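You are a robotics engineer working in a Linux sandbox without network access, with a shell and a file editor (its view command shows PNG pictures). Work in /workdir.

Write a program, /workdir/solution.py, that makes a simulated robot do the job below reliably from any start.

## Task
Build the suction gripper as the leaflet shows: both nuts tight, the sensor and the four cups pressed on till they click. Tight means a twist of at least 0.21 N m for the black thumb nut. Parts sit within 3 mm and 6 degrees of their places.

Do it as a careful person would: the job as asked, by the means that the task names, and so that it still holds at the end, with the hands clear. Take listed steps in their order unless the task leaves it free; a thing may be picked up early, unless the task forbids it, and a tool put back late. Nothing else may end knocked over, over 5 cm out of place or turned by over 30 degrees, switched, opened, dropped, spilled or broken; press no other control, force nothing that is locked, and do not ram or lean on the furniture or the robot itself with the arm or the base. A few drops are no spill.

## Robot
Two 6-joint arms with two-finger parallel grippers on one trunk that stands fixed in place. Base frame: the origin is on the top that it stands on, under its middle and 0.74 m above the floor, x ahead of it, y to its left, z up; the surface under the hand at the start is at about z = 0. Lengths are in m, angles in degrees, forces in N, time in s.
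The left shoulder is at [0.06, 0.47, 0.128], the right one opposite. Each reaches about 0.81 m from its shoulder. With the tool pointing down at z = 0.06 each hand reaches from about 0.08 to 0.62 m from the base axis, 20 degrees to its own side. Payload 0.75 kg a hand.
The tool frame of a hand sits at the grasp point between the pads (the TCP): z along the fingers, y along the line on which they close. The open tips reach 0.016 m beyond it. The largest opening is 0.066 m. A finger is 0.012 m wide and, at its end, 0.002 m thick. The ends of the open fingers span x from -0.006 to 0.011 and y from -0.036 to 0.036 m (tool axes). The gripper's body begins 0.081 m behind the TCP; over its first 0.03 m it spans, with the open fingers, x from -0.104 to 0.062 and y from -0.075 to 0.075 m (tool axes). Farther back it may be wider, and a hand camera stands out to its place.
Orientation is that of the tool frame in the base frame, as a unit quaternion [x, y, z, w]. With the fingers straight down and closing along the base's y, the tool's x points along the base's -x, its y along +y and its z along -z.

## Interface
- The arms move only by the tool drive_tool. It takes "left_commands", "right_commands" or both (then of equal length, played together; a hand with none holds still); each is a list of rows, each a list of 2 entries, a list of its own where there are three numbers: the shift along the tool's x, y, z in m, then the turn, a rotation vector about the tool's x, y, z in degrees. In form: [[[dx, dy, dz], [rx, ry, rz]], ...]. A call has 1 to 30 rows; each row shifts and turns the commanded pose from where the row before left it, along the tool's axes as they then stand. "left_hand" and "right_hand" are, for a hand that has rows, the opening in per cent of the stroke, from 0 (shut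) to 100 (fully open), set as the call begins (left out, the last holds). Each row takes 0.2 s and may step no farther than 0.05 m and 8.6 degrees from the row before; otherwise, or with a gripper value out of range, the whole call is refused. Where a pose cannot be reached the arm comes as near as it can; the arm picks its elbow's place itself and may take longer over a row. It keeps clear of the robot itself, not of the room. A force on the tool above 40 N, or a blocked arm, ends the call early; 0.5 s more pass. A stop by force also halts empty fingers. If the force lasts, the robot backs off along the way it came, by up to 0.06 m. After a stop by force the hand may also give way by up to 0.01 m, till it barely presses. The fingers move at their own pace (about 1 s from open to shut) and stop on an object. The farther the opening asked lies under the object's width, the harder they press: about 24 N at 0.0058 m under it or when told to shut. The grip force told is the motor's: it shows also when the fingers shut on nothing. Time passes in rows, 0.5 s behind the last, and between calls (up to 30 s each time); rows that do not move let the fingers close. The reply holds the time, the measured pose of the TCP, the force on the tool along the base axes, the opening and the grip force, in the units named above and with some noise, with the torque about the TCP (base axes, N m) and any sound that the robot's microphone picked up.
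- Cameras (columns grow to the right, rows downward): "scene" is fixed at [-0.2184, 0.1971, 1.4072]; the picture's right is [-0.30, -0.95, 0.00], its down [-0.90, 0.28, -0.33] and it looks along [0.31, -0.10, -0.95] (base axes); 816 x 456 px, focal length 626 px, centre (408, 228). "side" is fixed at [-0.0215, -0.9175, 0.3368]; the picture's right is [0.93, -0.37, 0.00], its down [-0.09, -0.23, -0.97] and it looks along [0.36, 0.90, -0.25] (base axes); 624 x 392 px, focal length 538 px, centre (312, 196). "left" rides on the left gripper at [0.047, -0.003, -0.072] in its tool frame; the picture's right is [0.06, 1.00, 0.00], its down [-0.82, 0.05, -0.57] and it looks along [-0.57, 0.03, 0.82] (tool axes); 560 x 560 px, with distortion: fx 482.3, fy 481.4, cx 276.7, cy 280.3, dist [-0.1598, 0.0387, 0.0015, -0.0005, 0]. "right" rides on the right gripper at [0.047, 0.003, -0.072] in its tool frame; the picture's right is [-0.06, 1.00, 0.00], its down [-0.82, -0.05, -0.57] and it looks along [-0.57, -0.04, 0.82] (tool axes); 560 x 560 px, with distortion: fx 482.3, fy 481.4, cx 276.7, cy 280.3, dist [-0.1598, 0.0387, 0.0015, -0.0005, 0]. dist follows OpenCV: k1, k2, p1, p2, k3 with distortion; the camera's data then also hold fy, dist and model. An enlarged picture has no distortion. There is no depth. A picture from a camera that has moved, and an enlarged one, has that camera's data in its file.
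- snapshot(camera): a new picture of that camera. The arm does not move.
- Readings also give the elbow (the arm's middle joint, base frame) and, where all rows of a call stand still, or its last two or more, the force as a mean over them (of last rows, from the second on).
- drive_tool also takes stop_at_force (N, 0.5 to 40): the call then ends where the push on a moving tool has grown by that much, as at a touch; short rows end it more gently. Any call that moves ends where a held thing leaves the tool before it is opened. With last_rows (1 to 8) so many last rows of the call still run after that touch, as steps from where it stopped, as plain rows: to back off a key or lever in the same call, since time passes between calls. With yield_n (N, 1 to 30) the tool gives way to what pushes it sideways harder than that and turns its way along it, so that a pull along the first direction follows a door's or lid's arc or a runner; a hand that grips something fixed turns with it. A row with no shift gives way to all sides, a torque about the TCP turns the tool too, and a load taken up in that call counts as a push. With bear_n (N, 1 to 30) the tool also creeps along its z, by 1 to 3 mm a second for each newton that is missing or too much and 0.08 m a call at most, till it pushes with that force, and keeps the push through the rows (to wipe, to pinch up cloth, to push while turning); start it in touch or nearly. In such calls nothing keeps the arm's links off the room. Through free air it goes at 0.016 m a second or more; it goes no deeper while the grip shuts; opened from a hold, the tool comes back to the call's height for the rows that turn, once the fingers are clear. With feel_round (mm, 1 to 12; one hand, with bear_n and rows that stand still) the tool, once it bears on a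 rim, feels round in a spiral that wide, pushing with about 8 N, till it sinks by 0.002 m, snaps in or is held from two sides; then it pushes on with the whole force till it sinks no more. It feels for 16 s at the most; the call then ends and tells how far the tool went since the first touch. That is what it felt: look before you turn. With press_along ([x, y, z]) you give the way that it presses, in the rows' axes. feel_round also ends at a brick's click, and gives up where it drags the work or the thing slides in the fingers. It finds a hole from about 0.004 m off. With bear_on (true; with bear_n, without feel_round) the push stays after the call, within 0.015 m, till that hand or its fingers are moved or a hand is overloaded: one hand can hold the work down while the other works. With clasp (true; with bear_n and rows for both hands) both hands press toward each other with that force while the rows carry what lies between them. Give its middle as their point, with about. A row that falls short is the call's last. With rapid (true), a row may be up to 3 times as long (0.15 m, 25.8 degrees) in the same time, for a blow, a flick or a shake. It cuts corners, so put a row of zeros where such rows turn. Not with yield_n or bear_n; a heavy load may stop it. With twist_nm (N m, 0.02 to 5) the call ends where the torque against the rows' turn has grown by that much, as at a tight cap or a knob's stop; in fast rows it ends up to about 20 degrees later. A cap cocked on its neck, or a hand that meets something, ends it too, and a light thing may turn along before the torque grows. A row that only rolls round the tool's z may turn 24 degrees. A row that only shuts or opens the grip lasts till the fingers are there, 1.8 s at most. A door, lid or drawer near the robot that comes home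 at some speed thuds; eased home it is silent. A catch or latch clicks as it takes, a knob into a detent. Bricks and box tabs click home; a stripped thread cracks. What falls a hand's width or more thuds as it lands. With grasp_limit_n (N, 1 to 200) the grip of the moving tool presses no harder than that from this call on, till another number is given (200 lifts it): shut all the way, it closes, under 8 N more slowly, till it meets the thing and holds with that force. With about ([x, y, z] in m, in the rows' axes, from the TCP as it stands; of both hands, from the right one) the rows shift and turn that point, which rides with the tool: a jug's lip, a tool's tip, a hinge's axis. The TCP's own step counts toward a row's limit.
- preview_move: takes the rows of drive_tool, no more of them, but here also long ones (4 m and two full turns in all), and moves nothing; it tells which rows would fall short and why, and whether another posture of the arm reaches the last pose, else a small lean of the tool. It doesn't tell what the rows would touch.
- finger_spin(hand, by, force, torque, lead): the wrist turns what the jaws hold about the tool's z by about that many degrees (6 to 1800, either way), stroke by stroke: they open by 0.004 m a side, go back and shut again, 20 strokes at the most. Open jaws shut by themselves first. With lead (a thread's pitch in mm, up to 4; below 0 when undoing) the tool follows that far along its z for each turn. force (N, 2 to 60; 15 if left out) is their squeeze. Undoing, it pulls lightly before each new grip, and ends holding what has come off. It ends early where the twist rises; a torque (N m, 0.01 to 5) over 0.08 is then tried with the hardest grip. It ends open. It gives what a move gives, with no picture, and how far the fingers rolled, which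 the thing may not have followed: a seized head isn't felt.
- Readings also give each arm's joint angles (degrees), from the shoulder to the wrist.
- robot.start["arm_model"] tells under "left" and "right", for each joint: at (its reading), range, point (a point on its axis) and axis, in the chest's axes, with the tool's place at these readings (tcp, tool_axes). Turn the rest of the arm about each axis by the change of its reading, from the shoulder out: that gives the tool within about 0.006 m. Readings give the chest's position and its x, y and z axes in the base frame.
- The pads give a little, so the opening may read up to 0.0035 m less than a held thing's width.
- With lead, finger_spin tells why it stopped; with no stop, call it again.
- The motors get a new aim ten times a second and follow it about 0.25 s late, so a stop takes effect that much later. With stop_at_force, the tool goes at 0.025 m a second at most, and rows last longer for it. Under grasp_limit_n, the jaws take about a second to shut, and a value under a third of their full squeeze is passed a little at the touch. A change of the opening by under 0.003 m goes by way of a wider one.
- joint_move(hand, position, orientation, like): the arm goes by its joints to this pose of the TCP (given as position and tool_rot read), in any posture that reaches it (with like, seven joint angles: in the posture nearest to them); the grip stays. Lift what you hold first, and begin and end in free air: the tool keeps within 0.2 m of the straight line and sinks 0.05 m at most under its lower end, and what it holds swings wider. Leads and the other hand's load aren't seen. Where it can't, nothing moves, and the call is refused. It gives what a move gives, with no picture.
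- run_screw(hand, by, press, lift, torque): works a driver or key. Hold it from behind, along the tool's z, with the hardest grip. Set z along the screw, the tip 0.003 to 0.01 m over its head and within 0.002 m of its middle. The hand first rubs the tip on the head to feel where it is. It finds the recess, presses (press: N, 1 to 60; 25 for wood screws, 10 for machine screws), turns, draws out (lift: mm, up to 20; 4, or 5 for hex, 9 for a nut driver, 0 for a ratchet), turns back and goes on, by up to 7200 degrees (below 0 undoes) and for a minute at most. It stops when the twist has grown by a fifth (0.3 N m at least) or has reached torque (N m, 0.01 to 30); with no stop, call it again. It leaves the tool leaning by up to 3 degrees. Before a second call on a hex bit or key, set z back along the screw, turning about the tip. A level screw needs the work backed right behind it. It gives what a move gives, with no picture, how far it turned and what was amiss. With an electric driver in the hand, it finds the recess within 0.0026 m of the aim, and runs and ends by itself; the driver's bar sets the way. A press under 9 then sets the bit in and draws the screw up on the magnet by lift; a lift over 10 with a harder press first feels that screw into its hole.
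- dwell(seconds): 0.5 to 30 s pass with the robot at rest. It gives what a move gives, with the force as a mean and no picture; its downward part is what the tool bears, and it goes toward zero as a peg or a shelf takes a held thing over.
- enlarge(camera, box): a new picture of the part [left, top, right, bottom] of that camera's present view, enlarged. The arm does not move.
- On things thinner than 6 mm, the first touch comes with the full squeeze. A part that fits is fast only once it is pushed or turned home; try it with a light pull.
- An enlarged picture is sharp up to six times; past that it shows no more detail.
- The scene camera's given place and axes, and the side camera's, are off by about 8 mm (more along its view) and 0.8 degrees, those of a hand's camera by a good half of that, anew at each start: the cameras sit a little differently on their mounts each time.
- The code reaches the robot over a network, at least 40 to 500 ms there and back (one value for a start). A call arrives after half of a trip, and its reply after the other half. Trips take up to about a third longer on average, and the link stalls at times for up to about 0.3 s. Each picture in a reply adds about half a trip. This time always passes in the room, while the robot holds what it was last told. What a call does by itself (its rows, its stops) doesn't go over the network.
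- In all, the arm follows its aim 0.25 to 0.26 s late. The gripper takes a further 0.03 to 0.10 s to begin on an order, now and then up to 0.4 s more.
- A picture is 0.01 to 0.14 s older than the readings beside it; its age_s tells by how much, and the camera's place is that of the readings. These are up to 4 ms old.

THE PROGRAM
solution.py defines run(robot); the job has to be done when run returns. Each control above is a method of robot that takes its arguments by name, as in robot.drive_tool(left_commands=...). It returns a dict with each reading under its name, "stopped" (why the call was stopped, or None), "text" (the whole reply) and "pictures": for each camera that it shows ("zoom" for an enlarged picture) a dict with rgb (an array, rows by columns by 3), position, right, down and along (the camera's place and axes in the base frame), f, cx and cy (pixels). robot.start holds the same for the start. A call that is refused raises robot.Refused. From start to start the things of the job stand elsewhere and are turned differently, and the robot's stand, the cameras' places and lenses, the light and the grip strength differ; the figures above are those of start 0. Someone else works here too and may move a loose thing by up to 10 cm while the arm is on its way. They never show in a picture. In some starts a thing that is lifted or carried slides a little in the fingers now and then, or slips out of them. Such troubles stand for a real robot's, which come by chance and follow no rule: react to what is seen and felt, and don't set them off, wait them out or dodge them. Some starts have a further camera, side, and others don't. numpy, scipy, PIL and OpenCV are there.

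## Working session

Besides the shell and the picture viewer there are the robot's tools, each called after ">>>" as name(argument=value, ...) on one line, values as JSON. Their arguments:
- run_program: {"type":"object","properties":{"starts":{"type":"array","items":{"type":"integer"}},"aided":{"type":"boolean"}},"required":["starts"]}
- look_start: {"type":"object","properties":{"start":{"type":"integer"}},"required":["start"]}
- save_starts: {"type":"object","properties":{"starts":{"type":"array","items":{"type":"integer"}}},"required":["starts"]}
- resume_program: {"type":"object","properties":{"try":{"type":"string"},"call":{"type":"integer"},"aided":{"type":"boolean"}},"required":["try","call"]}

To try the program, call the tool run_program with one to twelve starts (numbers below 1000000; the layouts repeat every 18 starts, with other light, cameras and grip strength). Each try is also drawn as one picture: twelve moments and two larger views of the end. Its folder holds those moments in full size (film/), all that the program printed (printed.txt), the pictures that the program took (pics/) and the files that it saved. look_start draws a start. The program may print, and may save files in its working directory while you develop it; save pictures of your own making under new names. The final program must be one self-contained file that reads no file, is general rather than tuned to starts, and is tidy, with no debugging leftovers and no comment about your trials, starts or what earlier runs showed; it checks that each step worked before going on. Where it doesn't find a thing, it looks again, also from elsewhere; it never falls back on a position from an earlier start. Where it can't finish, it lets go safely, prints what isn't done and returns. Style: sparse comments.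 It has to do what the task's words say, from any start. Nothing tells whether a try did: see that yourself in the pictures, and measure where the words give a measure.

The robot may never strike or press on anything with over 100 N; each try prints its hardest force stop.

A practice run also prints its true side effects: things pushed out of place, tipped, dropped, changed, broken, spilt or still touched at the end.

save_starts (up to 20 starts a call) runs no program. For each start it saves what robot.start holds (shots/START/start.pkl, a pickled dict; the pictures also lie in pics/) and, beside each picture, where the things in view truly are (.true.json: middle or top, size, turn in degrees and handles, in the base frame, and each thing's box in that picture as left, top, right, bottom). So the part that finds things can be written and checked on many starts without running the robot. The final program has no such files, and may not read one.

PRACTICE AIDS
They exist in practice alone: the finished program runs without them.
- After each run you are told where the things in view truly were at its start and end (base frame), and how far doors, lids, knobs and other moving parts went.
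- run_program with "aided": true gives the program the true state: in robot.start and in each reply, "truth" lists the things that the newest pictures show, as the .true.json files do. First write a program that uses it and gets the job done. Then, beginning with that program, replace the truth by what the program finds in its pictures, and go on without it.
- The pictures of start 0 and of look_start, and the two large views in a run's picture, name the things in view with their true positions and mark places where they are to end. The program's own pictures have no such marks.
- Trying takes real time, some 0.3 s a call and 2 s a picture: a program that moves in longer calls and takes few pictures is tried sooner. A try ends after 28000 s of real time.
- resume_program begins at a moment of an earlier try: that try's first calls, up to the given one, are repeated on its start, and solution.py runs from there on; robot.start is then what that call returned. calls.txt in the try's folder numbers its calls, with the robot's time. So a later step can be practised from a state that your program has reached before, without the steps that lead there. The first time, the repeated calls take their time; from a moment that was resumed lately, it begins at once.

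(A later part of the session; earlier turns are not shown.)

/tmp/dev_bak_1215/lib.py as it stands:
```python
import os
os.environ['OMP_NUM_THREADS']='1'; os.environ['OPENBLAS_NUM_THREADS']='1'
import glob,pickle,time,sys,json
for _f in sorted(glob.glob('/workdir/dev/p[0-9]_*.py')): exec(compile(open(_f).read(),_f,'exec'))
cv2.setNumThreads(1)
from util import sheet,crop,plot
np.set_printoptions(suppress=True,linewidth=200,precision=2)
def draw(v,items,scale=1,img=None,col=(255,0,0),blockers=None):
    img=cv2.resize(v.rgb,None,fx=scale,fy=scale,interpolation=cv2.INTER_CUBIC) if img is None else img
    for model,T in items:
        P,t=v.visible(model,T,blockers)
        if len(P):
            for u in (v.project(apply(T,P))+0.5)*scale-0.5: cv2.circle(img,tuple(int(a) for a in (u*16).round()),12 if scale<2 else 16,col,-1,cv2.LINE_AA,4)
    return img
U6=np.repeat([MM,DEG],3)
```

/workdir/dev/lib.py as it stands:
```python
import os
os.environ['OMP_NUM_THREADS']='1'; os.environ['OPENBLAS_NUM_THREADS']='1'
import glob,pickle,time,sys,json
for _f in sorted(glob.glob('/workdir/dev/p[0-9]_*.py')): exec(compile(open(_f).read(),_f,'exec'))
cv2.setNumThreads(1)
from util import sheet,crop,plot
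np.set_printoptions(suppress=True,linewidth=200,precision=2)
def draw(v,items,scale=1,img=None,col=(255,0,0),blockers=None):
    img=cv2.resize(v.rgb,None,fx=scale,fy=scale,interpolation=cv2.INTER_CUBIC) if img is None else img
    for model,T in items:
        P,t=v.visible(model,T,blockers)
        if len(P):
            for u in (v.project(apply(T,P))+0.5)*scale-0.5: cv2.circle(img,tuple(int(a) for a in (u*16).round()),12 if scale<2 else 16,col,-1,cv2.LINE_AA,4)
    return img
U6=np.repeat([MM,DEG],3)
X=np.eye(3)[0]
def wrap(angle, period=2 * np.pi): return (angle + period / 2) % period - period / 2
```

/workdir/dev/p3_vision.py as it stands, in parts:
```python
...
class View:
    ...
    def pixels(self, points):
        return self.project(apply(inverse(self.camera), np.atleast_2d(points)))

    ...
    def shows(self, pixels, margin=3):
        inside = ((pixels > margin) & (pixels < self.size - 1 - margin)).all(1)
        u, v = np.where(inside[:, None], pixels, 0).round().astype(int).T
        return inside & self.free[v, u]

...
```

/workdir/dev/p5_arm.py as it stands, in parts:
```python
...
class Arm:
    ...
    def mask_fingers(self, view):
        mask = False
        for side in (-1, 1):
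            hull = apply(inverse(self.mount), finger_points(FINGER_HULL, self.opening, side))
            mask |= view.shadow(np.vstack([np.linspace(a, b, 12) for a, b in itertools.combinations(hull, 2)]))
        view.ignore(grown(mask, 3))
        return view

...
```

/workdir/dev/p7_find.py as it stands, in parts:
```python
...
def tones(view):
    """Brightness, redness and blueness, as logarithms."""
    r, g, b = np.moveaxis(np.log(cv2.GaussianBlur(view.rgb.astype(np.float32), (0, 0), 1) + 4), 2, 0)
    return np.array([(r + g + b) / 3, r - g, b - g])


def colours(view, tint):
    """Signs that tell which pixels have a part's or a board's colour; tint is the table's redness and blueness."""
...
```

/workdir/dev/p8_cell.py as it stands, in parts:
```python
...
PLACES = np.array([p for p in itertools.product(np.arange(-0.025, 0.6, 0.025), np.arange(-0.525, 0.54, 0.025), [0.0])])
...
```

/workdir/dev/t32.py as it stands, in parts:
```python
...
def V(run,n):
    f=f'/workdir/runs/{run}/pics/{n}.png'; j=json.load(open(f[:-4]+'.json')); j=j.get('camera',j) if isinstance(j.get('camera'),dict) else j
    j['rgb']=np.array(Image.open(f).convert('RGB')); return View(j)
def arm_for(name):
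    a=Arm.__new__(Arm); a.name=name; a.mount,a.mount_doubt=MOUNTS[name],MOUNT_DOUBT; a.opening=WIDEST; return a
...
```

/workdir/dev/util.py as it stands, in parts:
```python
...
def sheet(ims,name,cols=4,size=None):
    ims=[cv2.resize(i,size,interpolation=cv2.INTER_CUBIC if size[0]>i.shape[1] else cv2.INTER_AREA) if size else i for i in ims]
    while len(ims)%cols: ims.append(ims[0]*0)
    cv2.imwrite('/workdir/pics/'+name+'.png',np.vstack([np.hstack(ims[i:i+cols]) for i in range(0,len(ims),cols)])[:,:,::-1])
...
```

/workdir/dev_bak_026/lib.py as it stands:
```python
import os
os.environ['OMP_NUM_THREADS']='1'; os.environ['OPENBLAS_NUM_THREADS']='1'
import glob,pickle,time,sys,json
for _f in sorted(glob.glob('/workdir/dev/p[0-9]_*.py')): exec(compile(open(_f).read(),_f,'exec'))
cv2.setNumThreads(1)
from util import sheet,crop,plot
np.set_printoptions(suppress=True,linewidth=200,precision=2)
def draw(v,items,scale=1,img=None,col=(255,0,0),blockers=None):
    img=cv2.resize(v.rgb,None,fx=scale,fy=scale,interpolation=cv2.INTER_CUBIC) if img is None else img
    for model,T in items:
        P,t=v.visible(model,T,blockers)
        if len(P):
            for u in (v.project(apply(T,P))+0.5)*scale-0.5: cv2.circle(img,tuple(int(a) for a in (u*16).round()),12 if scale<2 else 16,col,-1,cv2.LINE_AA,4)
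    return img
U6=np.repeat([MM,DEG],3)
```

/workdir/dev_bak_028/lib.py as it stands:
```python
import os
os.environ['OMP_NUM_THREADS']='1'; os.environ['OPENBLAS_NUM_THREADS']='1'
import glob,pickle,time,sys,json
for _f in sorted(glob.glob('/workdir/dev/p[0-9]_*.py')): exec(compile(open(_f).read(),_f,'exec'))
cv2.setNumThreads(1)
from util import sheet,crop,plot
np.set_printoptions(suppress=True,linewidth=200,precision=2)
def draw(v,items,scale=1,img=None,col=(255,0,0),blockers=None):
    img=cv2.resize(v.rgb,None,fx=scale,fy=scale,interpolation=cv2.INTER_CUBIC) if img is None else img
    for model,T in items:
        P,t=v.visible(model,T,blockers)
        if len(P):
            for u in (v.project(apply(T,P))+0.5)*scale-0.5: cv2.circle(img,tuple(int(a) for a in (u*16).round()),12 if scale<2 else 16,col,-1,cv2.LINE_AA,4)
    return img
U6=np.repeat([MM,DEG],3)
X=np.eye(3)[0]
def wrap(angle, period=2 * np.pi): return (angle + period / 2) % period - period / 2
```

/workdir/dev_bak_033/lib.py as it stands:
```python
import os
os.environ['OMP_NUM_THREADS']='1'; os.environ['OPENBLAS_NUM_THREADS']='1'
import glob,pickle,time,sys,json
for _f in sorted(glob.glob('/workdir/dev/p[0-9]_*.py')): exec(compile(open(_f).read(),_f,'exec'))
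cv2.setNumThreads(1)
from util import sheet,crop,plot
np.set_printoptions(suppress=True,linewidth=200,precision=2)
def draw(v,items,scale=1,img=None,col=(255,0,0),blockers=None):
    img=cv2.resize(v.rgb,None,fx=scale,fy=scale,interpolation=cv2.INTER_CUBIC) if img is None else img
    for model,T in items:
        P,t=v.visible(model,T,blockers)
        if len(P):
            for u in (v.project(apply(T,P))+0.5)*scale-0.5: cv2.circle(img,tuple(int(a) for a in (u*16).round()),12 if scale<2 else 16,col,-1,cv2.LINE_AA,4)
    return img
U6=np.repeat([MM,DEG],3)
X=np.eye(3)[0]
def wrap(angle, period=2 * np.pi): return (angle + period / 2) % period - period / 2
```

>>> run_program(starts=[315,316,317,318,319,320,321,322,323,324,325,326], aided=false)

```text
start 315: the program ran to its end; ended at 1511 s after 657 calls; force stops 0; side effects: none; picture: runs/036_start315/film.png
truly, at the start (base frame, m): gripper body middle [0.194, 0.01, 0.044], turned 149.0 degrees; blue cross arm middle [0.16, 0.153, 0.028], turned 90.0 degrees; blue cross arm middle [0.457, 0.377, 0.028], turned 165.0 degrees; stem spring middle [0.202, 0.393, 0.026], turned 136.0 degrees; stem spring middle [0.251, 0.209, 0.014], turned 154.0 degrees; stem spring middle [0.174, 0.209, 0.014], turned 104.0 degrees; stem spring middle [0.079, 0.34, 0.014], turned 96.0 degrees; black thumb nut middle [0.291, 0.438, 0.011], turned 171.0 degrees; black thumb nut middle [0.242, 0.261, 0.011], turned -157.0 degrees; green suction cup middle [0.101, -0.169, 0.019], turned -56.0 degrees; green suction cup middle [0.241, -0.244, 0.031], turned -8.0 degrees; green suction cup middle [0.328, -0.14, 0.019], turned -70.0 degrees; green suction cup middle [0.276, -0.33, 0.019], turned 116.0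 degrees; sheet sensor middle [0.327, -0.195, 0.046], turned 96.0 degrees; leaflet middle [0.464, 0.025, 0.133], turned -90.0 degrees; spring board middle [0.225, 0.36, 0.012], turned -90.0 degrees
truly, at the end (base frame, m): gripper body middle [0.196, 0.01, 0.044], turned 151.0 degrees; blue cross arm middle [0.134, 0.044, 0.088], turned -29.0 degrees; blue cross arm middle [0.257, -0.024, 0.088], turned 151.0 degrees; stem spring middle [0.289, 0.036, 0.09], turned -155.0 degrees; stem spring middle [0.102, -0.014, 0.09], turned -116.0 degrees; stem spring middle [0.167, 0.103, 0.09], turned -11.0 degrees; black thumb nut middle [0.135, 0.044, 0.087], turned 152.0 degrees; black thumb nut middle [0.257, -0.023, 0.087], turned 49.0 degrees; green suction cup middle [0.167, 0.104, 0.124], turned 35.0 degrees; green suction cup middle [0.29, 0.036, 0.124], turned 173.0 degrees; green suction cup middle [0.102, -0.015, 0.124], turned -173.0 degrees; green suction cup middle [0.225, -0.083, 0.124], turned 28.0 degrees; sheet sensor middle [0.196, 0.01, 0.096], turned 21.0 degrees; spring board middle [0.225, 0.36, 0.012], turned -90.0 degrees; cup board middle [0.23, -0.22, 0.013], turned -90.0 degrees
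Done.

start 316: the program ran to its end; ended at 2923 s after 961 calls; force stops 2, the hardest at 46 N; side effects: none; picture: runs/036_start316/film.png
truly, at the start (base frame, m): gripper body middle [0.377, 0.02, 0.044], turned -102.0 degrees; blue cross arm middle [0.376, 0.192, 0.028], turned -98.0 degrees; blue cross arm middle [0.24, 0.5, 0.028], turned -75.0 degrees; stem spring middle [0.448, 0.479, 0.014], turned -75.0 degrees; stem spring middle [0.213, 0.324, 0.014], turned -100.0 degrees; stem spring middle [0.522, 0.261, 0.014], turned 28.0 degrees; stem spring middle [0.336, 0.286, 0.014], turned 123.0 degrees; black thumb nut middle [0.517, 0.413, 0.011], turned -124.0 degrees; black thumb nut middle [0.286, 0.259, 0.011], turned -58.0 degrees; green suction cup middle [0.23, -0.165, 0.019], turned 138.0 degrees; green suction cup middle [0.376, -0.215, 0.031], turned -135.0 degrees; green suction cup middle [0.369, -0.088, 0.019], turned 122.0 degrees; green suction cup middle [0.522, -0.259, 0.019], turned -89.0 degrees; sheet sensor middle [0.399, -0.338, 0.034], turned 4.0 degrees; spring board middle [0.375, 0.36, 0.012], turned -90.0 degrees; cup board middle [0.38, -0.22, 0.013], turned -90.0 degrees
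truly, at the end (base frame, m): gripper body middle [0.376, 0.02, 0.044], turned -102.0 degrees; blue cross arm middle [0.362, -0.049, 0.088], turned 78.0 degrees; blue cross arm middle [0.391, 0.089, 0.088], turned 78.0 degrees; stem spring middle [0.448, 0.479, 0.014], turned -75.0 degrees; stem spring middle [0.213, 0.324, 0.014], turned -100.0 degrees; stem spring middle [0.522, 0.261, 0.014], turned 28.0 degrees; stem spring middle [0.336, 0.286, 0.014], turned 123.0 degrees; black thumb nut middle [0.228, 0.0, 0.011], turned 68.0 degrees; black thumb nut middle [0.127, 0.023, 0.011], turned 69.0 degrees; green suction cup middle [0.23, -0.165, 0.019], turned 138.0 degrees; green suction cup middle [0.376, -0.215, 0.031], turned -135.0 degrees; green suction cup middle [0.169, -0.048, 0.019], turned -154.0 degrees; green suction cup middle [0.522, -0.259, 0.019], turned -89.0 degrees; sheet sensor middle [0.426, -0.336, 0.009], turned 99.0 degrees; spring board middle [0.375, 0.36, 0.012], turned -90.0 degrees; cup board middle [0.38, -0.22, 0.013], turned -90.0 degrees
Stopped: thumb nut: could not get hold of one
Not done: 2 x thumb nut, 1 x sensor, 4 x spring, 4 x cup

start 317: the program ran to its end; ended at 1595 s after 744 calls; force stops 0; side effects: none; picture: runs/036_start317/film.png
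truly, at the start (base frame, m): gripper body middle [0.215, -0.054, 0.044], turned -131.0 degrees; blue cross arm middle [0.399, 0.115, 0.028], turned -97.0 degrees; blue cross arm middle [0.361, 0.21, 0.028], turned -99.0 degrees; stem spring middle [0.29, 0.39, 0.014], turned -173.0 degrees; stem spring middle [0.503, 0.324, 0.014], turned 60.0 degrees; stem spring middle [0.473, 0.042, 0.014], turned -65.0 degrees; stem spring middle [0.329, 0.413, 0.014], turned -95.0 degrees; black thumb nut middle [0.515, 0.392, 0.011], turned 48.0 degrees; black thumb nut middle [0.222, 0.111, 0.011], turned -89.0 degrees; green suction cup middle [0.464, -0.055, 0.019], turned -44.0 degrees; green suction cup middle [0.476, -0.361, 0.019], turned 31.0 degrees; green suction cup middle [0.37, -0.377, 0.019], turned -34.0 degrees; green suction cup middle [0.392, 0.03, 0.019], turned 19.0 degrees; sheet sensor middle [0.311, -0.322, 0.046], turned -142.0 degrees; spring board middle [0.375, 0.31, 0.012], turned -90.0 degrees; leaflet middle [0.609, -0.009, 0.133], turned -90.0 degrees
truly, at the end (base frame, m): gripper body middle [0.214, -0.053, 0.044], turned -131.0 degrees; blue cross arm middle [0.26, 0.0, 0.088], turned -131.0 degrees; blue cross arm middle [0.169, -0.107, 0.088], turned 49.0 degrees; stem spring middle [0.208, 0.045, 0.09], turned -95.0 degrees; stem spring middle [0.311, -0.046, 0.09], turned -7.0 degrees; stem spring middle [0.117, -0.062, 0.09], turned -164.0 degrees; stem spring middle [0.221, -0.15, 0.09], turned 68.0 degrees; black thumb nut middle [0.168, -0.106, 0.087], turned -24.0 degrees; black thumb nut middle [0.26, 0.0, 0.087], turned 85.0 degrees; green suction cup middle [0.311, -0.045, 0.124], turned 35.0 degrees; green suction cup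 middle [0.117, -0.062, 0.124], turned -175.0 degrees; green suction cup middle [0.22, -0.151, 0.124], turned 120.0 degrees; green suction cup middle [0.209, 0.045, 0.124], turned 8.0 degrees; sheet sensor middle [0.214, -0.053, 0.096], turned -3.0 degrees; spring board middle [0.375, 0.31, 0.012], turned -90.0 degrees; cup board middle [0.391, -0.263, 0.013], turned -89.0 degrees
Done.

start 318: the program ran to its end; ended at 1744 s after 799 calls; force stops 0; side effects: none; picture: runs/036_start318/film.png
truly, at the start (base frame, m): gripper body middle [0.159, -0.052, 0.044], turned -107.0 degrees; blue cross arm middle [0.253, 0.157, 0.028], turned -102.0 degrees; blue cross arm middle [0.318, -0.038, 0.028], turned 159.0 degrees; stem spring middle [0.323, 0.267, 0.026], turned 58.0 degrees; stem spring middle [0.385, 0.285, 0.014], turned -97.0 degrees; stem spring middle [0.153, 0.33, 0.014], turned 155.0 degrees; stem spring middle [0.212, 0.246, 0.014], turned -167.0 degrees; black thumb nut middle [0.409, 0.394, 0.011], turned 29.0 degrees; black thumb nut middle [0.11, 0.178, 0.011], turned -177.0 degrees; green suction cup middle [0.128, -0.235, 0.019], turned 88.0 degrees; green suction cup middle [0.162, -0.322, 0.019], turned 98.0 degrees; green suction cup middle [0.369, -0.253, 0.031], turned -60.0 degrees; green suction cup middle [0.199, -0.394, 0.019], turned 54.0 degrees; sheet sensor middle [0.213, -0.223, 0.046], turned 34.0 degrees; leaflet middle [0.514, -0.025, 0.133], turned -90.0 degrees; cup board middle [0.28, -0.27, 0.013], turned -90.0 degrees
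truly, at the end (base frame, m): gripper body middle [0.159, -0.052, 0.044], turned -108.0 degrees; blue cross arm middle [0.181, 0.014, 0.088], turned -108.0 degrees; blue cross arm middle [0.137, -0.118, 0.088], turned 72.0 degrees; stem spring middle [0.073, -0.097, 0.09], turned 68.0 degrees; stem spring middle [0.203, -0.139, 0.09], turned -41.0 degrees; stem spring middle [0.117, 0.036, 0.09], turned -98.0 degrees; stem spring middle [0.245, -0.007, 0.09], turned -28.0 degrees; black thumb nut middle [0.137, -0.119, 0.087], turned -142.0 degrees; black thumb nut middle [0.181, 0.014, 0.087], turned -77.0 degrees; green suction cup middle [0.202, -0.139, 0.124], turned -53.0 degrees; green suction cup middle [0.246, -0.007, 0.124], turned 89.0 degrees; green suction cup middle [0.117, 0.035, 0.124], turned 178.0 degrees; green suction cup middle [0.073, -0.097, 0.124], turned 36.0 degrees; sheet sensor middle [0.159, -0.052, 0.096], turned -52.0 degrees; spring board middle [0.275, 0.31, 0.012], turned -90.0 degrees; cup board middle [0.28, -0.271, 0.013], turned -90.0 degrees
Done.

start 319: the program ran to its end; ended at 1736 s after 798 calls; force stops 0; side effects: none; picture: runs/036_start319/film.png
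truly, at the start (base frame, m): gripper body middle [0.326, -0.01, 0.044], turned 83.0 degrees; blue cross arm middle [0.296, 0.14, 0.028], turned -96.0 degrees; blue cross arm middle [0.372, 0.232, 0.028], turned -83.0 degrees; stem spring middle [0.265, 0.422, 0.014], turned 44.0 degrees; stem spring middle [0.309, 0.284, 0.007], turned 173.0 degrees; stem spring middle [0.483, 0.254, 0.014], turned -169.0 degrees; stem spring middle [0.356, 0.482, 0.014], turned -16.0 degrees; black thumb nut middle [0.508, 0.44, 0.011], turned 45.0 degrees; black thumb nut middle [0.438, 0.474, 0.011], turned 34.0 degrees; green suction cup middle [0.335, -0.307, 0.019], turned 171.0 degrees; green suction cup middle [0.401, -0.336, 0.019], turned 142.0 degrees; green suction cup middle [0.449, -0.043, 0.019], turned -159.0 degrees; green suction cup middle [0.466, 0.046, 0.019], turned 141.0 degrees; sheet sensor middle [0.255, -0.287, 0.034], turned -26.0 degrees; cup board middle [0.38, -0.22, 0.013], turned -90.0 degrees; leaflet middle [0.616, 0.026, 0.133], turned -92.0 degrees
truly, at the end (base frame, m): gripper body middle [0.328, -0.008, 0.044], turned 87.0 degrees; blue cross arm middle [0.331, 0.062, 0.087], turned -92.0 degrees; blue cross arm middle [0.326, -0.078, 0.088], turned 87.0 degrees; stem spring middle [0.257, -0.075, 0.09], turned -147.0 degrees; stem spring middle [0.398, 0.06, 0.09], turned 126.0 degrees; stem spring middle [0.394, -0.08, 0.09], turned 128.0 degrees; black thumb nut middle [0.332, 0.062, 0.087], turned -53.0 degrees; black thumb nut middle [0.325, -0.078, 0.087], turned -116.0 degrees; green suction cup middle [0.394, -0.081, 0.124], turned -55.0 degrees; green suction cup middle [0.263, 0.065, 0.124], turned -100.0 degrees; green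 suction cup middle [0.258, -0.075, 0.124], turned -162.0 degrees; green suction cup middle [0.399, 0.06, 0.124], turned 109.0 degrees; sheet sensor middle [0.328, -0.008, 0.096], turned -117.0 degrees; spring board middle [0.375, 0.36, 0.012], turned -90.0 degrees; cup board middle [0.38, -0.22, 0.013], turned -90.0 degrees
Done.

start 320: the program ran to its end; ended at 1592 s after 775 calls; force stops 0; side effects: none; picture: runs/036_start320/film.png
truly, at the start (base frame, m): gripper body middle [0.273, -0.009, 0.044], turned -84.0 degrees; blue cross arm middle [0.356, 0.137, 0.028], turned -89.0 degrees; blue cross arm middle [0.288, 0.22, 0.028], turned 93.0 degrees; stem spring middle [0.353, 0.399, 0.014], turned -140.0 degrees; stem spring middle [0.205, 0.178, 0.014], turned -174.0 degrees; stem spring middle [0.166, 0.115, 0.014], turned 157.0 degrees; stem spring middle [0.165, 0.338, 0.014], turned -81.0 degrees; black thumb nut middle [0.405, 0.053, 0.011], turned 68.0 degrees; black thumb nut middle [0.251, 0.434, 0.011], turned -117.0 degrees; green suction cup middle [0.299, -0.21, 0.019], turned 17.0 degrees; green suction cup middle [0.397, -0.269, 0.031], turned -128.0 degrees; green suction cup middle [0.163, -0.205, 0.019], turned -9.0 degrees; green suction cup middle [0.393, -0.445, 0.019], turned 134.0 degrees; sheet sensor middle [0.237, -0.173, 0.034], turned 151.0 degrees; leaflet middle [0.564, -0.025, 0.133], turned -90.0 degrees; spring board middle [0.325, 0.31, 0.012], turned -90.0 degrees
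truly, at the end (base frame, m): gripper body middle [0.274, -0.007, 0.044], turned -82.0 degrees; blue cross arm middle [0.284, -0.076, 0.087], turned 98.0 degrees; blue cross arm middle [0.264, 0.062, 0.088], turned 98.0 degrees; stem spring middle [0.352, -0.067, 0.09], turned -33.0 degrees; stem spring middle [0.197, 0.053, 0.09], turned 151.0 degrees; stem spring middle [0.331, 0.072, 0.09], turned 19.0 degrees; black thumb nut middle [0.283, -0.077, 0.087], turned -87.0 degrees; black thumb nut middle [0.264, 0.062, 0.087], turned -146.0 degrees; green suction cup middle [0.217, -0.086, 0.124], turned 145.0 degrees; green suction cup middle [0.197, 0.053, 0.124], turned -32.0 degrees; green suction cup middle [0.332, 0.071, 0.124], turned -47.0 degrees; green suction cup middle [0.351, -0.067, 0.124], turned 91.0 degrees; sheet sensor middle [0.274, -0.007, 0.096], turned 49.0 degrees; spring board middle [0.325, 0.31, 0.012], turned -90.0 degrees; cup board middle [0.34, -0.307, 0.013], turned -91.0 degrees
Done.

start 321: the program ran to its end; ended at 1345 s after 705 calls; force stops 0; side effects: none; picture: runs/036_start321/film.png
truly, at the start (base frame, m): gripper body middle [0.2, -0.041, 0.044], turned 41.0 degrees; blue cross arm middle [0.236, 0.126, 0.028], turned -100.0 degrees; blue cross arm middle [0.151, 0.258, 0.028], turned -2.0 degrees; stem spring middle [0.356, 0.291, 0.026], turned 58.0 degrees; stem spring middle [0.349, -0.038, 0.014], turned 94.0 degrees; stem spring middle [0.371, 0.23, 0.026], turned 26.0 degrees; stem spring middle [0.282, 0.21, 0.026], turned -134.0 degrees; black thumb nut middle [0.497, 0.271, 0.011], turned 17.0 degrees; black thumb nut middle [0.311, 0.409, 0.011], turned -62.0 degrees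; green suction cup middle [0.21, -0.296, 0.031], turned -67.0 degrees; green suction cup middle [0.404, -0.144, 0.019], turned -76.0 degrees; green suction cup middle [0.366, -0.283, 0.031], turned 105.0 degrees; green suction cup middle [0.312, -0.398, 0.019], turned 161.0 degrees; sheet sensor middle [0.412, -0.089, 0.034], turned -170.0 degrees; cup board middle [0.267, -0.256, 0.013], turned -91.0 degrees; spring board middle [0.307, 0.265, 0.012], turned -76.0 degrees
truly, at the end (base frame, m): gripper body middle [0.199, -0.038, 0.044], turned 38.0 degrees; blue cross arm middle [0.144, -0.081, 0.088], turned 38.0 degrees; blue cross arm middle [0.254, 0.005, 0.087], turned 38.0 degrees; stem spring middle [0.103, -0.027, 0.09], turned -135.0 degrees; stem spring middle [0.186, -0.135, 0.09], turned 106.0 degrees; stem spring middle [0.211, 0.058, 0.09], turned 173.0 degrees; stem spring middle [0.296, -0.047, 0.09], turned -1.0 degrees; black thumb nut middle [0.144, -0.081, 0.087], turned -113.0 degrees; black thumb nut middle [0.254, 0.006, 0.087], turned -148.0 degrees; green suction cup middle [0.186, -0.134, 0.124], turned -166.0 degrees; green suction cup middle [0.102, -0.027, 0.124], turned -24.0 degrees; green suction cup middle [0.212, 0.058, 0.124], turned -171.0 degrees; green suction cup middle [0.296, -0.048, 0.124], turned 4.0 degrees; sheet sensor middle [0.199, -0.038, 0.096], turned -150.0 degrees; spring board middle [0.308, 0.265, 0.012], turned -76.0 degrees; cup board middle [0.268, -0.256, 0.013], turned -91.0 degrees
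Done.

start 322: the program ran to its end; ended at 1649 s after 760 calls; force stops 0; side effects: none; picture: runs/036_start322/film.png
truly, at the start (base frame, m): gripper body middle [0.238, -0.038, 0.044], turned -82.0 degrees; blue cross arm middle [0.272, 0.145, 0.028], turned 81.0 degrees; blue cross arm middle [0.32, 0.205, 0.028], turned -91.0 degrees; stem spring middle [0.429, 0.287, 0.014], turned -76.0 degrees; stem spring middle [0.222, 0.296, 0.014], turned -132.0 degrees; stem spring middle [0.264, 0.237, 0.007], turned 177.0 degrees; stem spring middle [0.374, 0.086, 0.014], turned -40.0 degrees; black thumb nut middle [0.344, 0.412, 0.011], turned 117.0 degrees; black thumb nut middle [0.488, 0.311, 0.011], turned -13.0 degrees; green suction cup middle [0.392, 0.014, 0.019], turned -132.0 degrees; green suction cup middle [0.193, -0.331, 0.019], turned -108.0 degrees; green suction cup middle [0.276, -0.403, 0.019], turned -153.0 degrees; green suction cup middle [0.412, -0.314, 0.031], turned 76.0 degrees; sheet sensor middle [0.436, -0.097, 0.034], turned -91.0 degrees; cup board middle [0.34, -0.247, 0.013], turned -95.0 degrees; spring board middle [0.325, 0.31, 0.012], turned -90.0 degrees
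truly, at the end (base frame, m): gripper body middle [0.238, -0.038, 0.044], turned -82.0 degrees; blue cross arm middle [0.229, 0.031, 0.088], turned 98.0 degrees; blue cross arm middle [0.248, -0.107, 0.088], turned -82.0 degrees; stem spring middle [0.161, 0.022, 0.09], turned 73.0 degrees; stem spring middle [0.181, -0.117, 0.09], turned 27.0 degrees; black thumb nut middle [0.229, 0.031, 0.087], turned 28.0 degrees; black thumb nut middle [0.247, -0.108, 0.087], turned 126.0 degrees; green suction cup middle [0.161, 0.022, 0.124], turned -154.0 degrees; green suction cup middle [0.181, -0.116, 0.124], turned 156.0 degrees; green suction cup middle [0.315, -0.098, 0.124], turned 22.0 degrees; green suction cup middle [0.296, 0.04, 0.124], turned -80.0 degrees; sheet sensor middle [0.238, -0.038, 0.096], turned -70.0 degrees; spring board middle [0.325, 0.31, 0.012], turned -90.0 degrees; cup board middle [0.34, -0.247, 0.013], turned -95.0 degrees
Done.

start 323: the program ran to its end; ended at 1818 s after 866 calls; force stops 0; side effects: none; picture: runs/036_start323/film.png
truly, at the start (base frame, m): gripper body middle [0.33, -0.021, 0.044], turned -27.0 degrees; blue cross arm middle [0.207, 0.134, 0.028], turned -91.0 degrees; blue cross arm middle [0.52, 0.319, 0.028], turned -37.0 degrees; stem spring middle [0.215, 0.385, 0.014], turned 140.0 degrees; stem spring middle [0.403, 0.267, 0.026], turned 29.0 degrees; stem spring middle [0.295, 0.189, 0.007], turned -9.0 degrees; stem spring middle [0.278, 0.381, 0.014], turned 131.0 degrees; black thumb nut middle [0.185, 0.187, 0.011], turned -15.0 degrees; black thumb nut middle [0.27, 0.253, 0.023], turned -6.0 degrees; green suction cup middle [0.268, -0.241, 0.031], turned 70.0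 degrees; green suction cup middle [0.185, -0.279, 0.031], turned 71.0 degrees; green suction cup middle [0.339, -0.321, 0.019], turned 24.0 degrees; green suction cup middle [0.304, -0.389, 0.019], turned 4.0 degrees; sheet sensor middle [0.17, -0.115, 0.034], turned -53.0 degrees; spring board middle [0.323, 0.256, 0.012], turned -99.0 degrees; cup board middle [0.279, -0.229, 0.013], turned -95.0 degrees
truly, at the end (base frame, m): gripper body middle [0.331, -0.019, 0.044], turned -24.0 degrees; blue cross arm middle [0.395, -0.048, 0.088], turned -24.0 degrees; blue cross arm middle [0.267, 0.01, 0.088], turned 156.0 degrees; stem spring middle [0.423, 0.015, 0.09], turned -125.0 degrees; stem spring middle [0.239, -0.051, 0.09], turned -166.0 degrees; stem spring middle [0.295, 0.072, 0.09], turned 119.0 degrees; stem spring middle [0.367, -0.111, 0.09], turned -63.0 degrees; black thumb nut middle [0.267, 0.01, 0.087], turned -67.0 degrees; black thumb nut middle [0.395, -0.047, 0.087], turned -166.0 degrees; green suction cup middle [0.295, 0.072, 0.124], turned -58.0 degrees; green suction cup middle [0.367, -0.11, 0.124], turned -42.0 degrees; green suction cup middle [0.423, 0.014, 0.124], turned -8.0 degrees; green suction cup middle [0.239, -0.052, 0.124], turned 161.0 degrees; sheet sensor middle [0.331, -0.019, 0.096], turned -168.0 degrees; spring board middle [0.323, 0.256, 0.012], turned -99.0 degrees; cup board middle [0.279, -0.229, 0.013], turned -95.0 degrees
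Done.

start 324: the program ran to its end; ended at 1606 s after 785 calls; force stops 0; side effects: none; picture: runs/036_start324/film.png
truly, at the start (base frame, m): gripper body middle [0.291, 0.017, 0.044], turned -5.0 degrees; blue cross arm middle [0.229, 0.131, 0.028], turned -89.0 degrees; blue cross arm middle [0.363, 0.213, 0.028], turned -86.0 degrees; stem spring middle [0.43, 0.412, 0.014], turned 62.0 degrees; stem spring middle [0.456, 0.326, 0.014], turned -109.0 degrees; stem spring middle [0.259, 0.279, 0.026], turned 18.0 degrees; stem spring middle [0.184, 0.314, 0.014], turned 28.0 degrees; black thumb nut middle [0.491, 0.257, 0.011], turned 106.0 degrees; black thumb nut middle [0.38, 0.431, 0.011], turned -101.0 degrees; green suction cup middle [0.305, -0.306, 0.031], turned -120.0 degrees; green suction cup middle [0.234, -0.39, 0.019], turned -124.0 degrees; green suction cup middle [0.408, -0.435, 0.019], turned -173.0 degrees; green suction cup middle [0.353, -0.231, 0.031], turned -77.0 degrees; sheet sensor middle [0.379, -0.119, 0.034], turned -78.0 degrees; leaflet middle [0.541, -0.052, 0.133], turned -89.0 degrees; spring board middle [0.324, 0.327, 0.012], turned -93.0 degrees
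truly, at the end (base frame, m): gripper body middle [0.293, 0.015, 0.044], turned -6.0 degrees; blue cross arm middle [0.363, 0.007, 0.088], turned -6.0 degrees; blue cross arm middle [0.223, 0.022, 0.088], turned 174.0 degrees; stem spring middle [0.23, 0.09, 0.09], turned 33.0 degrees; stem spring middle [0.369, 0.074, 0.09], turned -134.0 degrees; stem spring middle [0.216, -0.045, 0.09], turned -136.0 degrees; black thumb nut middle [0.223, 0.022, 0.087], turned -40.0 degrees; black thumb nut middle [0.362, 0.008, 0.087], turned 139.0 degrees; green suction cup middle [0.369, 0.075, 0.124], turned 70.0 degrees; green suction cup middle [0.217, -0.046, 0.124], turned 36.0 degrees; green suction cup middle [0.356, -0.06, 0.124], turned 53.0 degrees; green suction cup middle [0.23, 0.09, 0.124], turned 8.0 degrees; sheet sensor middle [0.293, 0.015, 0.096], turned -129.0 degrees; spring board middle [0.324, 0.327, 0.012], turned -93.0 degrees; cup board middle [0.323, -0.295, 0.013], turned -92.0 degrees
Done.

start 325: the program ran to its end; ended at 1735 s after 807 calls; force stops 0; side effects: none; picture: runs/036_start325/film.png
truly, at the start (base frame, m): gripper body middle [0.309, -0.051, 0.044], turned 139.0 degrees; blue cross arm middle [0.117, 0.187, 0.028], turned 180.0 degrees; blue cross arm middle [0.255, 0.177, 0.028], turned 82.0 degrees; stem spring middle [0.443, 0.126, 0.014], turned -177.0 degrees; stem spring middle [0.351, 0.379, 0.014], turned 103.0 degrees; stem spring middle [0.229, 0.393, 0.007], turned 179.0 degrees; stem spring middle [0.453, 0.229, 0.014], turned 94.0 degrees; black thumb nut middle [0.479, 0.336, 0.011], turned 53.0 degrees; black thumb nut middle [0.23, 0.423, 0.011], turned -64.0 degrees; green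 suction cup middle [0.237, -0.38, 0.019], turned 159.0 degrees; green suction cup middle [0.385, -0.408, 0.019], turned -100.0 degrees; green suction cup middle [0.166, -0.29, 0.019], turned -102.0 degrees; green suction cup middle [0.208, -0.22, 0.019], turned 84.0 degrees; sheet sensor middle [0.216, -0.325, 0.034], turned -144.0 degrees; cup board middle [0.33, -0.27, 0.013], turned -90.0 degrees; leaflet middle [0.564, -0.025, 0.133], turned -90.0 degrees
truly, at the end (base frame, m): gripper body middle [0.31, -0.046, 0.044], turned 138.0 degrees; blue cross arm middle [0.362, -0.093, 0.088], turned -42.0 degrees; blue cross arm middle [0.258, 0.0, 0.088], turned -42.0 degrees; stem spring middle [0.407, -0.043, 0.09], turned 24.0 degrees; stem spring middle [0.213, -0.051, 0.09], turned 1.0 degrees; stem spring middle [0.303, 0.05, 0.09], turned -166.0 degrees; stem spring middle [0.316, -0.143, 0.09], turned -89.0 degrees; black thumb nut middle [0.362, -0.093, 0.087], turned 100.0 degrees; black thumb nut middle [0.257, 0.0, 0.087], turned -92.0 degrees; green suction cup middle [0.213, -0.051, 0.124], turned -46.0 degrees; green suction cup middle [0.316, -0.144, 0.124], turned -29.0 degrees; green suction cup middle [0.407, -0.043, 0.124], turned 70.0 degrees; green suction cup middle [0.303, 0.051, 0.124], turned 146.0 degrees; sheet sensor middle [0.31, -0.046, 0.096], turned 128.0 degrees; spring board middle [0.31, 0.308, 0.012], turned -91.0 degrees; cup board middle [0.33, -0.27, 0.013], turned -90.0 degrees
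Done.

start 326: the program ran to its end; ended at 1794 s after 781 calls; force stops 0; side effects: none; picture: runs/036_start326/film.png
truly, at the start (base frame, m): gripper body middle [0.303, -0.018, 0.044], turned -92.0 degrees; blue cross arm middle [0.287, 0.137, 0.028], turned -99.0 degrees; blue cross arm middle [0.251, 0.198, 0.028], turned -91.0 degrees; stem spring middle [0.156, 0.146, 0.014], turned 29.0 degrees; stem spring middle [0.165, 0.317, 0.014], turned 144.0 degrees; stem spring middle [0.172, 0.35, 0.014], turned 73.0 degrees; stem spring middle [0.36, 0.398, 0.007], turned -13.0 degrees; black thumb nut middle [0.432, 0.289, 0.014], turned -87.0 degrees; black thumb nut middle [0.285, 0.354, 0.024], turned 165.0 degrees; green suction cup middle [0.271, -0.39, 0.019], turned -33.0 degrees; green suction cup middle [0.393, -0.281, 0.019], turned -123.0 degrees; green suction cup middle [0.352, -0.188, 0.019], turned 10.0 degrees; green suction cup middle [0.141, -0.144, 0.019], turned 150.0 degrees; sheet sensor middle [0.14, -0.299, 0.034], turned -13.0 degrees; cup board middle [0.278, -0.264, 0.013], turned -94.0 degrees; leaflet middle [0.507, -0.008, 0.133], turned -90.0 degrees
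truly, at the end (base frame, m): gripper body middle [0.304, -0.017, 0.044], turned -91.0 degrees; blue cross arm middle [0.306, 0.053, 0.088], turned 88.0 degrees; blue cross arm middle [0.302, -0.087, 0.087], turned 88.0 degrees; stem spring middle [0.37, -0.09, 0.09], turned -73.0 degrees; stem spring middle [0.235, -0.085, 0.09], turned -9.0 degrees; stem spring middle [0.373, 0.051, 0.09], turned -172.0 degrees; stem spring middle [0.238, 0.055, 0.09], turned -115.0 degrees; black thumb nut middle [0.305, 0.053, 0.087], turned 17.0 degrees; black thumb nut middle [0.302, -0.087, 0.087], turned 138.0 degrees; green suction cup middle [0.37, -0.089, 0.124], turned -96.0 degrees; green suction cup middle [0.234, -0.084, 0.124], turned 174.0 degrees; green suction cup middle [0.238, 0.055, 0.124], turned -112.0 degrees; green suction cup middle [0.374, 0.051, 0.124], turned 163.0 degrees; sheet sensor middle [0.304, -0.017, 0.096], turned -149.0 degrees; spring board middle [0.329, 0.324, 0.012], turned -103.0 degrees; cup board middle [0.278, -0.264, 0.013], turned -94.0 degrees
Done.
```

```bash
cd /workdir; md5sum solution.py; ls runs/036_start316/film; awk '{print $4}' runs/036_start316/calls.txt | sort | uniq -c; cd dev; python3 - <<'E'
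import glob,cv2,numpy as np
from PIL import Image
from util import sheet
P=sorted([f for f in glob.glob('/workdir/runs/036_start316/pics/*.png') if '/000_' not in f and f.endswith(('left.png','right.png'))],key=lambda s:int(s.split('/')[-1].split('_')[0]))
print(len(P)); ims=[]
for f in P[30:30+72]:
    im=cv2.resize(np.array(Image.open(f).convert('RGB')),(170,170),interpolation=cv2.INTER_AREA); cv2.putText(im,f.split('/')[-1][:-4],(2,12),0,0.42,(255,0,0),1); ims.append(im)
sheet(ims,'a',12)
E
```

```text
64f200a5f852dbd84dd9f875e7333ef6  solution.py
00_0s.png
01_57s.png
02_113s.png
03_249s.png
04_388s.png
05_619s.png
06_952s.png
07_1199s.png
08_1490s.png
09_1940s.png
10_2389s.png
11_2923s.png
    558 drive_tool
    105 joint_move
    298 snapshot
297
```

View /workdir/runs/036_start316/film.png

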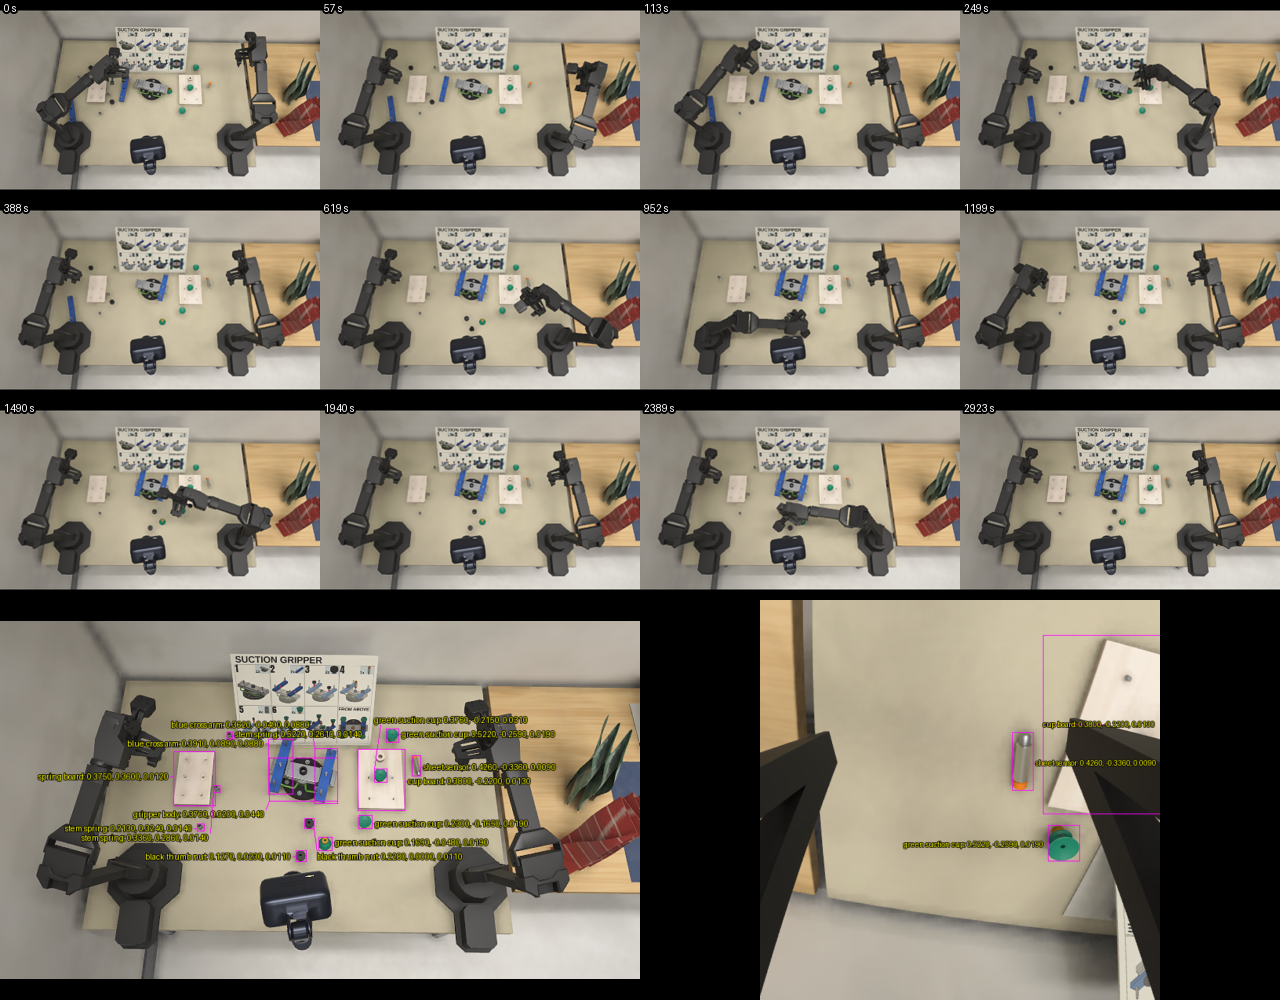

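View /workdir/pics/a.png

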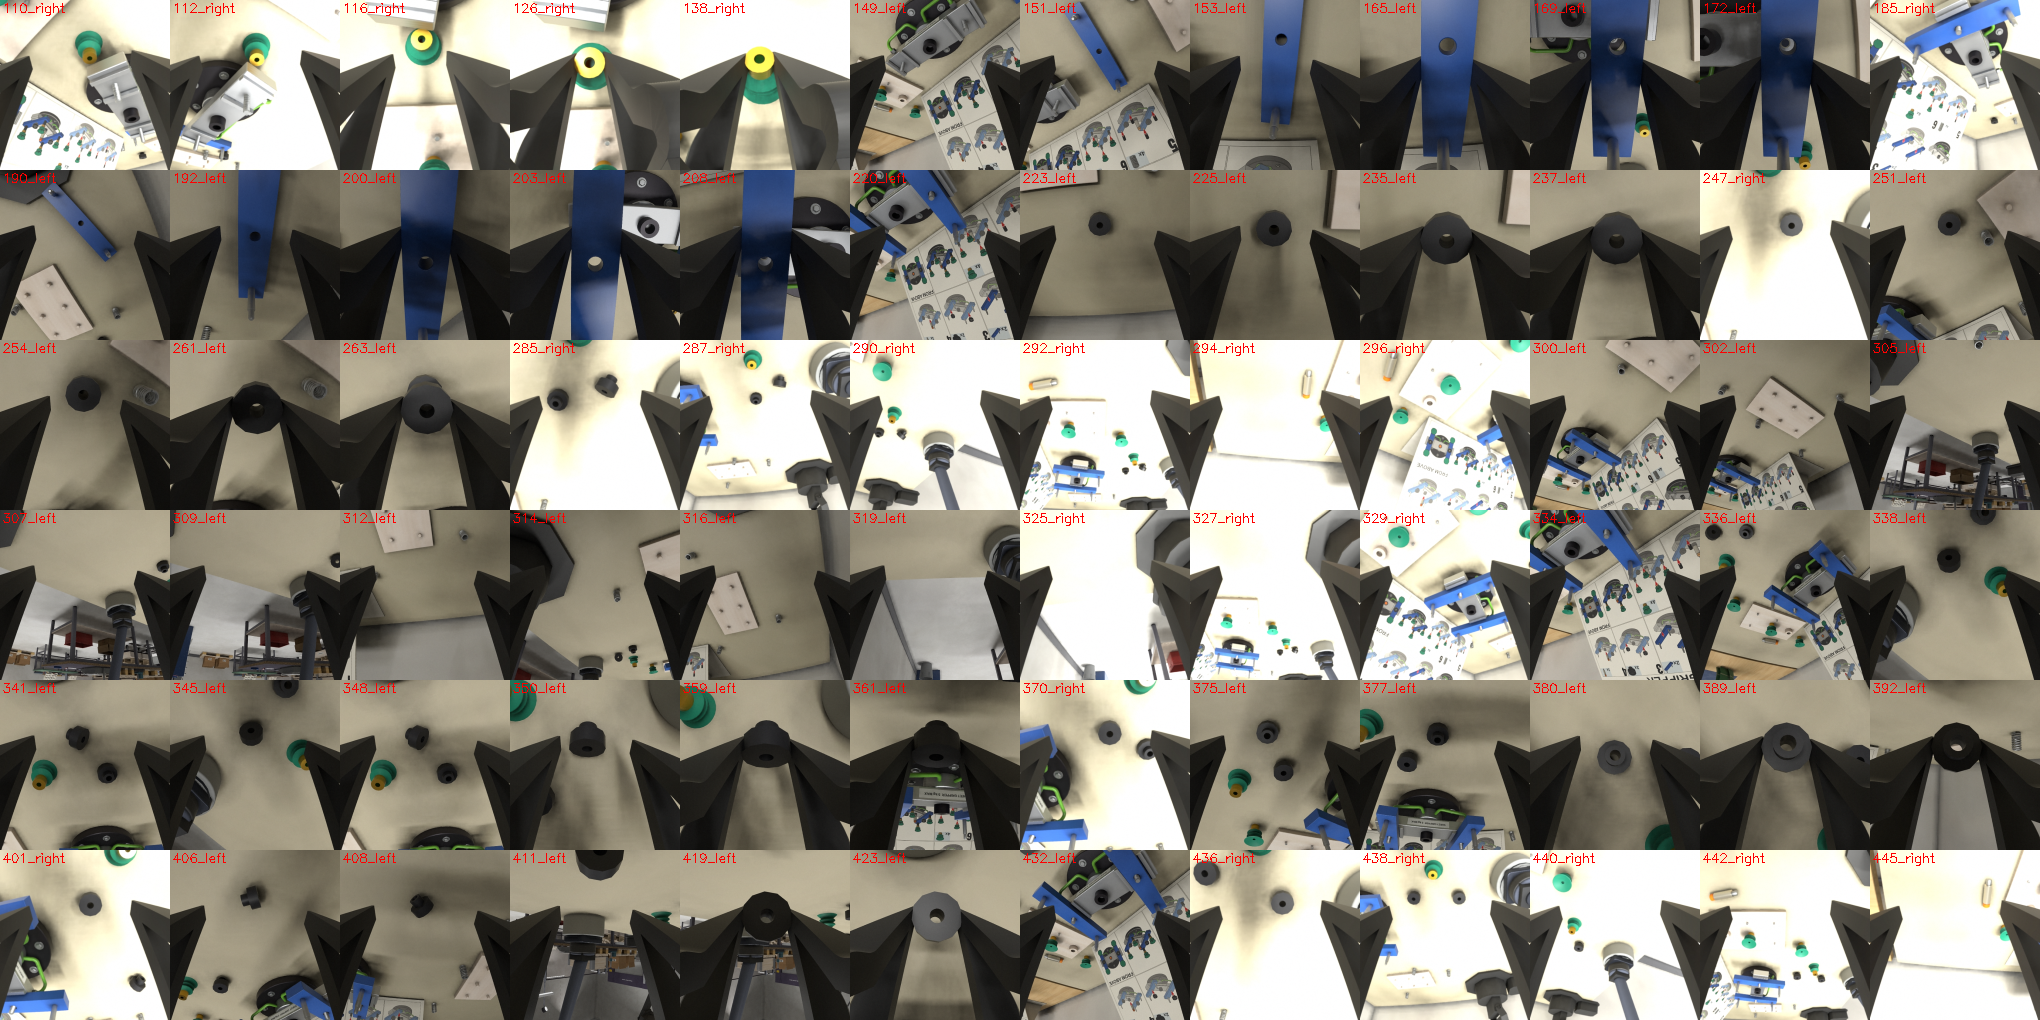

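```bash
cd /workdir/dev; cat > t34.py <<'E'
from t32 import *
import lib
run='036_start316'
def clip(v): return (v.rgb[:200].max(2)>=250).mean()
P=sorted([f.split('/')[-1][:-4] for f in glob.glob(f'/workdir/runs/{run}/pics/*right.png') if '/000_' not in f],key=lambda s:int(s.split('_')[0]))
a=arm_for('right'); T=[]; U=[]
for n in P[:10]:
    v=V(run,n); a.mask_fingers(v); px=v.pixels(PLACES); s=v.shows(px); c,r=px[s].astype(int).T; t=tones(v)[1:,r,c].T; T+=list(t); U+=list(t[v.rgb[r,c].max(1)<248])
tint=np.median(T,0); print('tint',tint.round(3).tolist(),len(T),'unclipped',np.median(U,0).round(3).tolist(),len(U))
ims=[]
for n in ('247_right','285_right','287_right','370_right','401_right','436_right'):
    v=V(run,n); a.mask_fingers(v); s=colours(v,tint); im=v.rgb.copy(); im[s['dark']>0]=(255,0,0); ims.append(cv2.resize(im,(330,330)))
    if n in('247_right','436_right'):
        g=v.rgb[:260].astype(int).sum(2); m=(g<480)&v.free[:260]; m[:,:200]=0; m[:,430:]=0; m[:40]=0
        t=tones(v)[:,:260]; print(n,'nut rgb',np.median(v.rgb[:260][m],0),'tones',np.median(t[:,m],1).round(3).tolist(),'table',np.median(v.rgb[200:300,250:320].reshape(-1,3),0))
for k in ('00_0s','01_57s','02_113s','03_249s'):
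    im=np.array(Image.open(f'/workdir/runs/{run}/film/{k}.png').convert('RGB')); h,w=im.shape[:2]; ims.append(cv2.resize(im[int(.15*h):int(.15*h)+int(.36*w),int(.5*w):int(.86*w)],(330,330)))
sheet(ims,'a',6)
out=[]
for r in sorted(glob.glob('/workdir/runs/03[236]_*'))+sorted(glob.glob('/workdir/runs/028_*')):
    for side in('left','right'):
        fs=sorted([f for f in glob.glob(f'{r}/pics/*_{side}.png') if '/000_' not in f])[:3]
        out.append((round(float(np.mean([(np.array(Image.open(f).convert('RGB'))[:200].max(2)>=250).mean() for f in fs])),2),r.split('/')[-1],side))
print(len(out),sorted(out)[::-1][:10])
E
timeout 90 python3 t34.py
```

```text
tint [0.0, -0.012000000104308128] 2679 unclipped [0.01899999938905239, -0.07900000363588333] 744
247_right nut rgb [117. 116. 114.] tones [4.788000106811523, 0.02800000086426735, -0.08500000089406967] table [254. 254. 224.]
436_right nut rgb [149. 142. 121.] tones [4.955999851226807, 0.052000001072883606, -0.16699999570846558] table [254. 254. 221.]
96 [(0.44, '036_start316', 'right'), (0.17, '033_start216', 'left'), (0.12, '032_start116', 'left'), (0.08, '036_start323', 'left'), (0.08, '033_start219', 'left'), (0.08, '032_start114', 'left'), (0.07, '036_start321', 'right'), (0.07, '028_start62', 'left'), (0.06, '033_start221', 'left'), (0.06, '033_start213', 'right')]
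```

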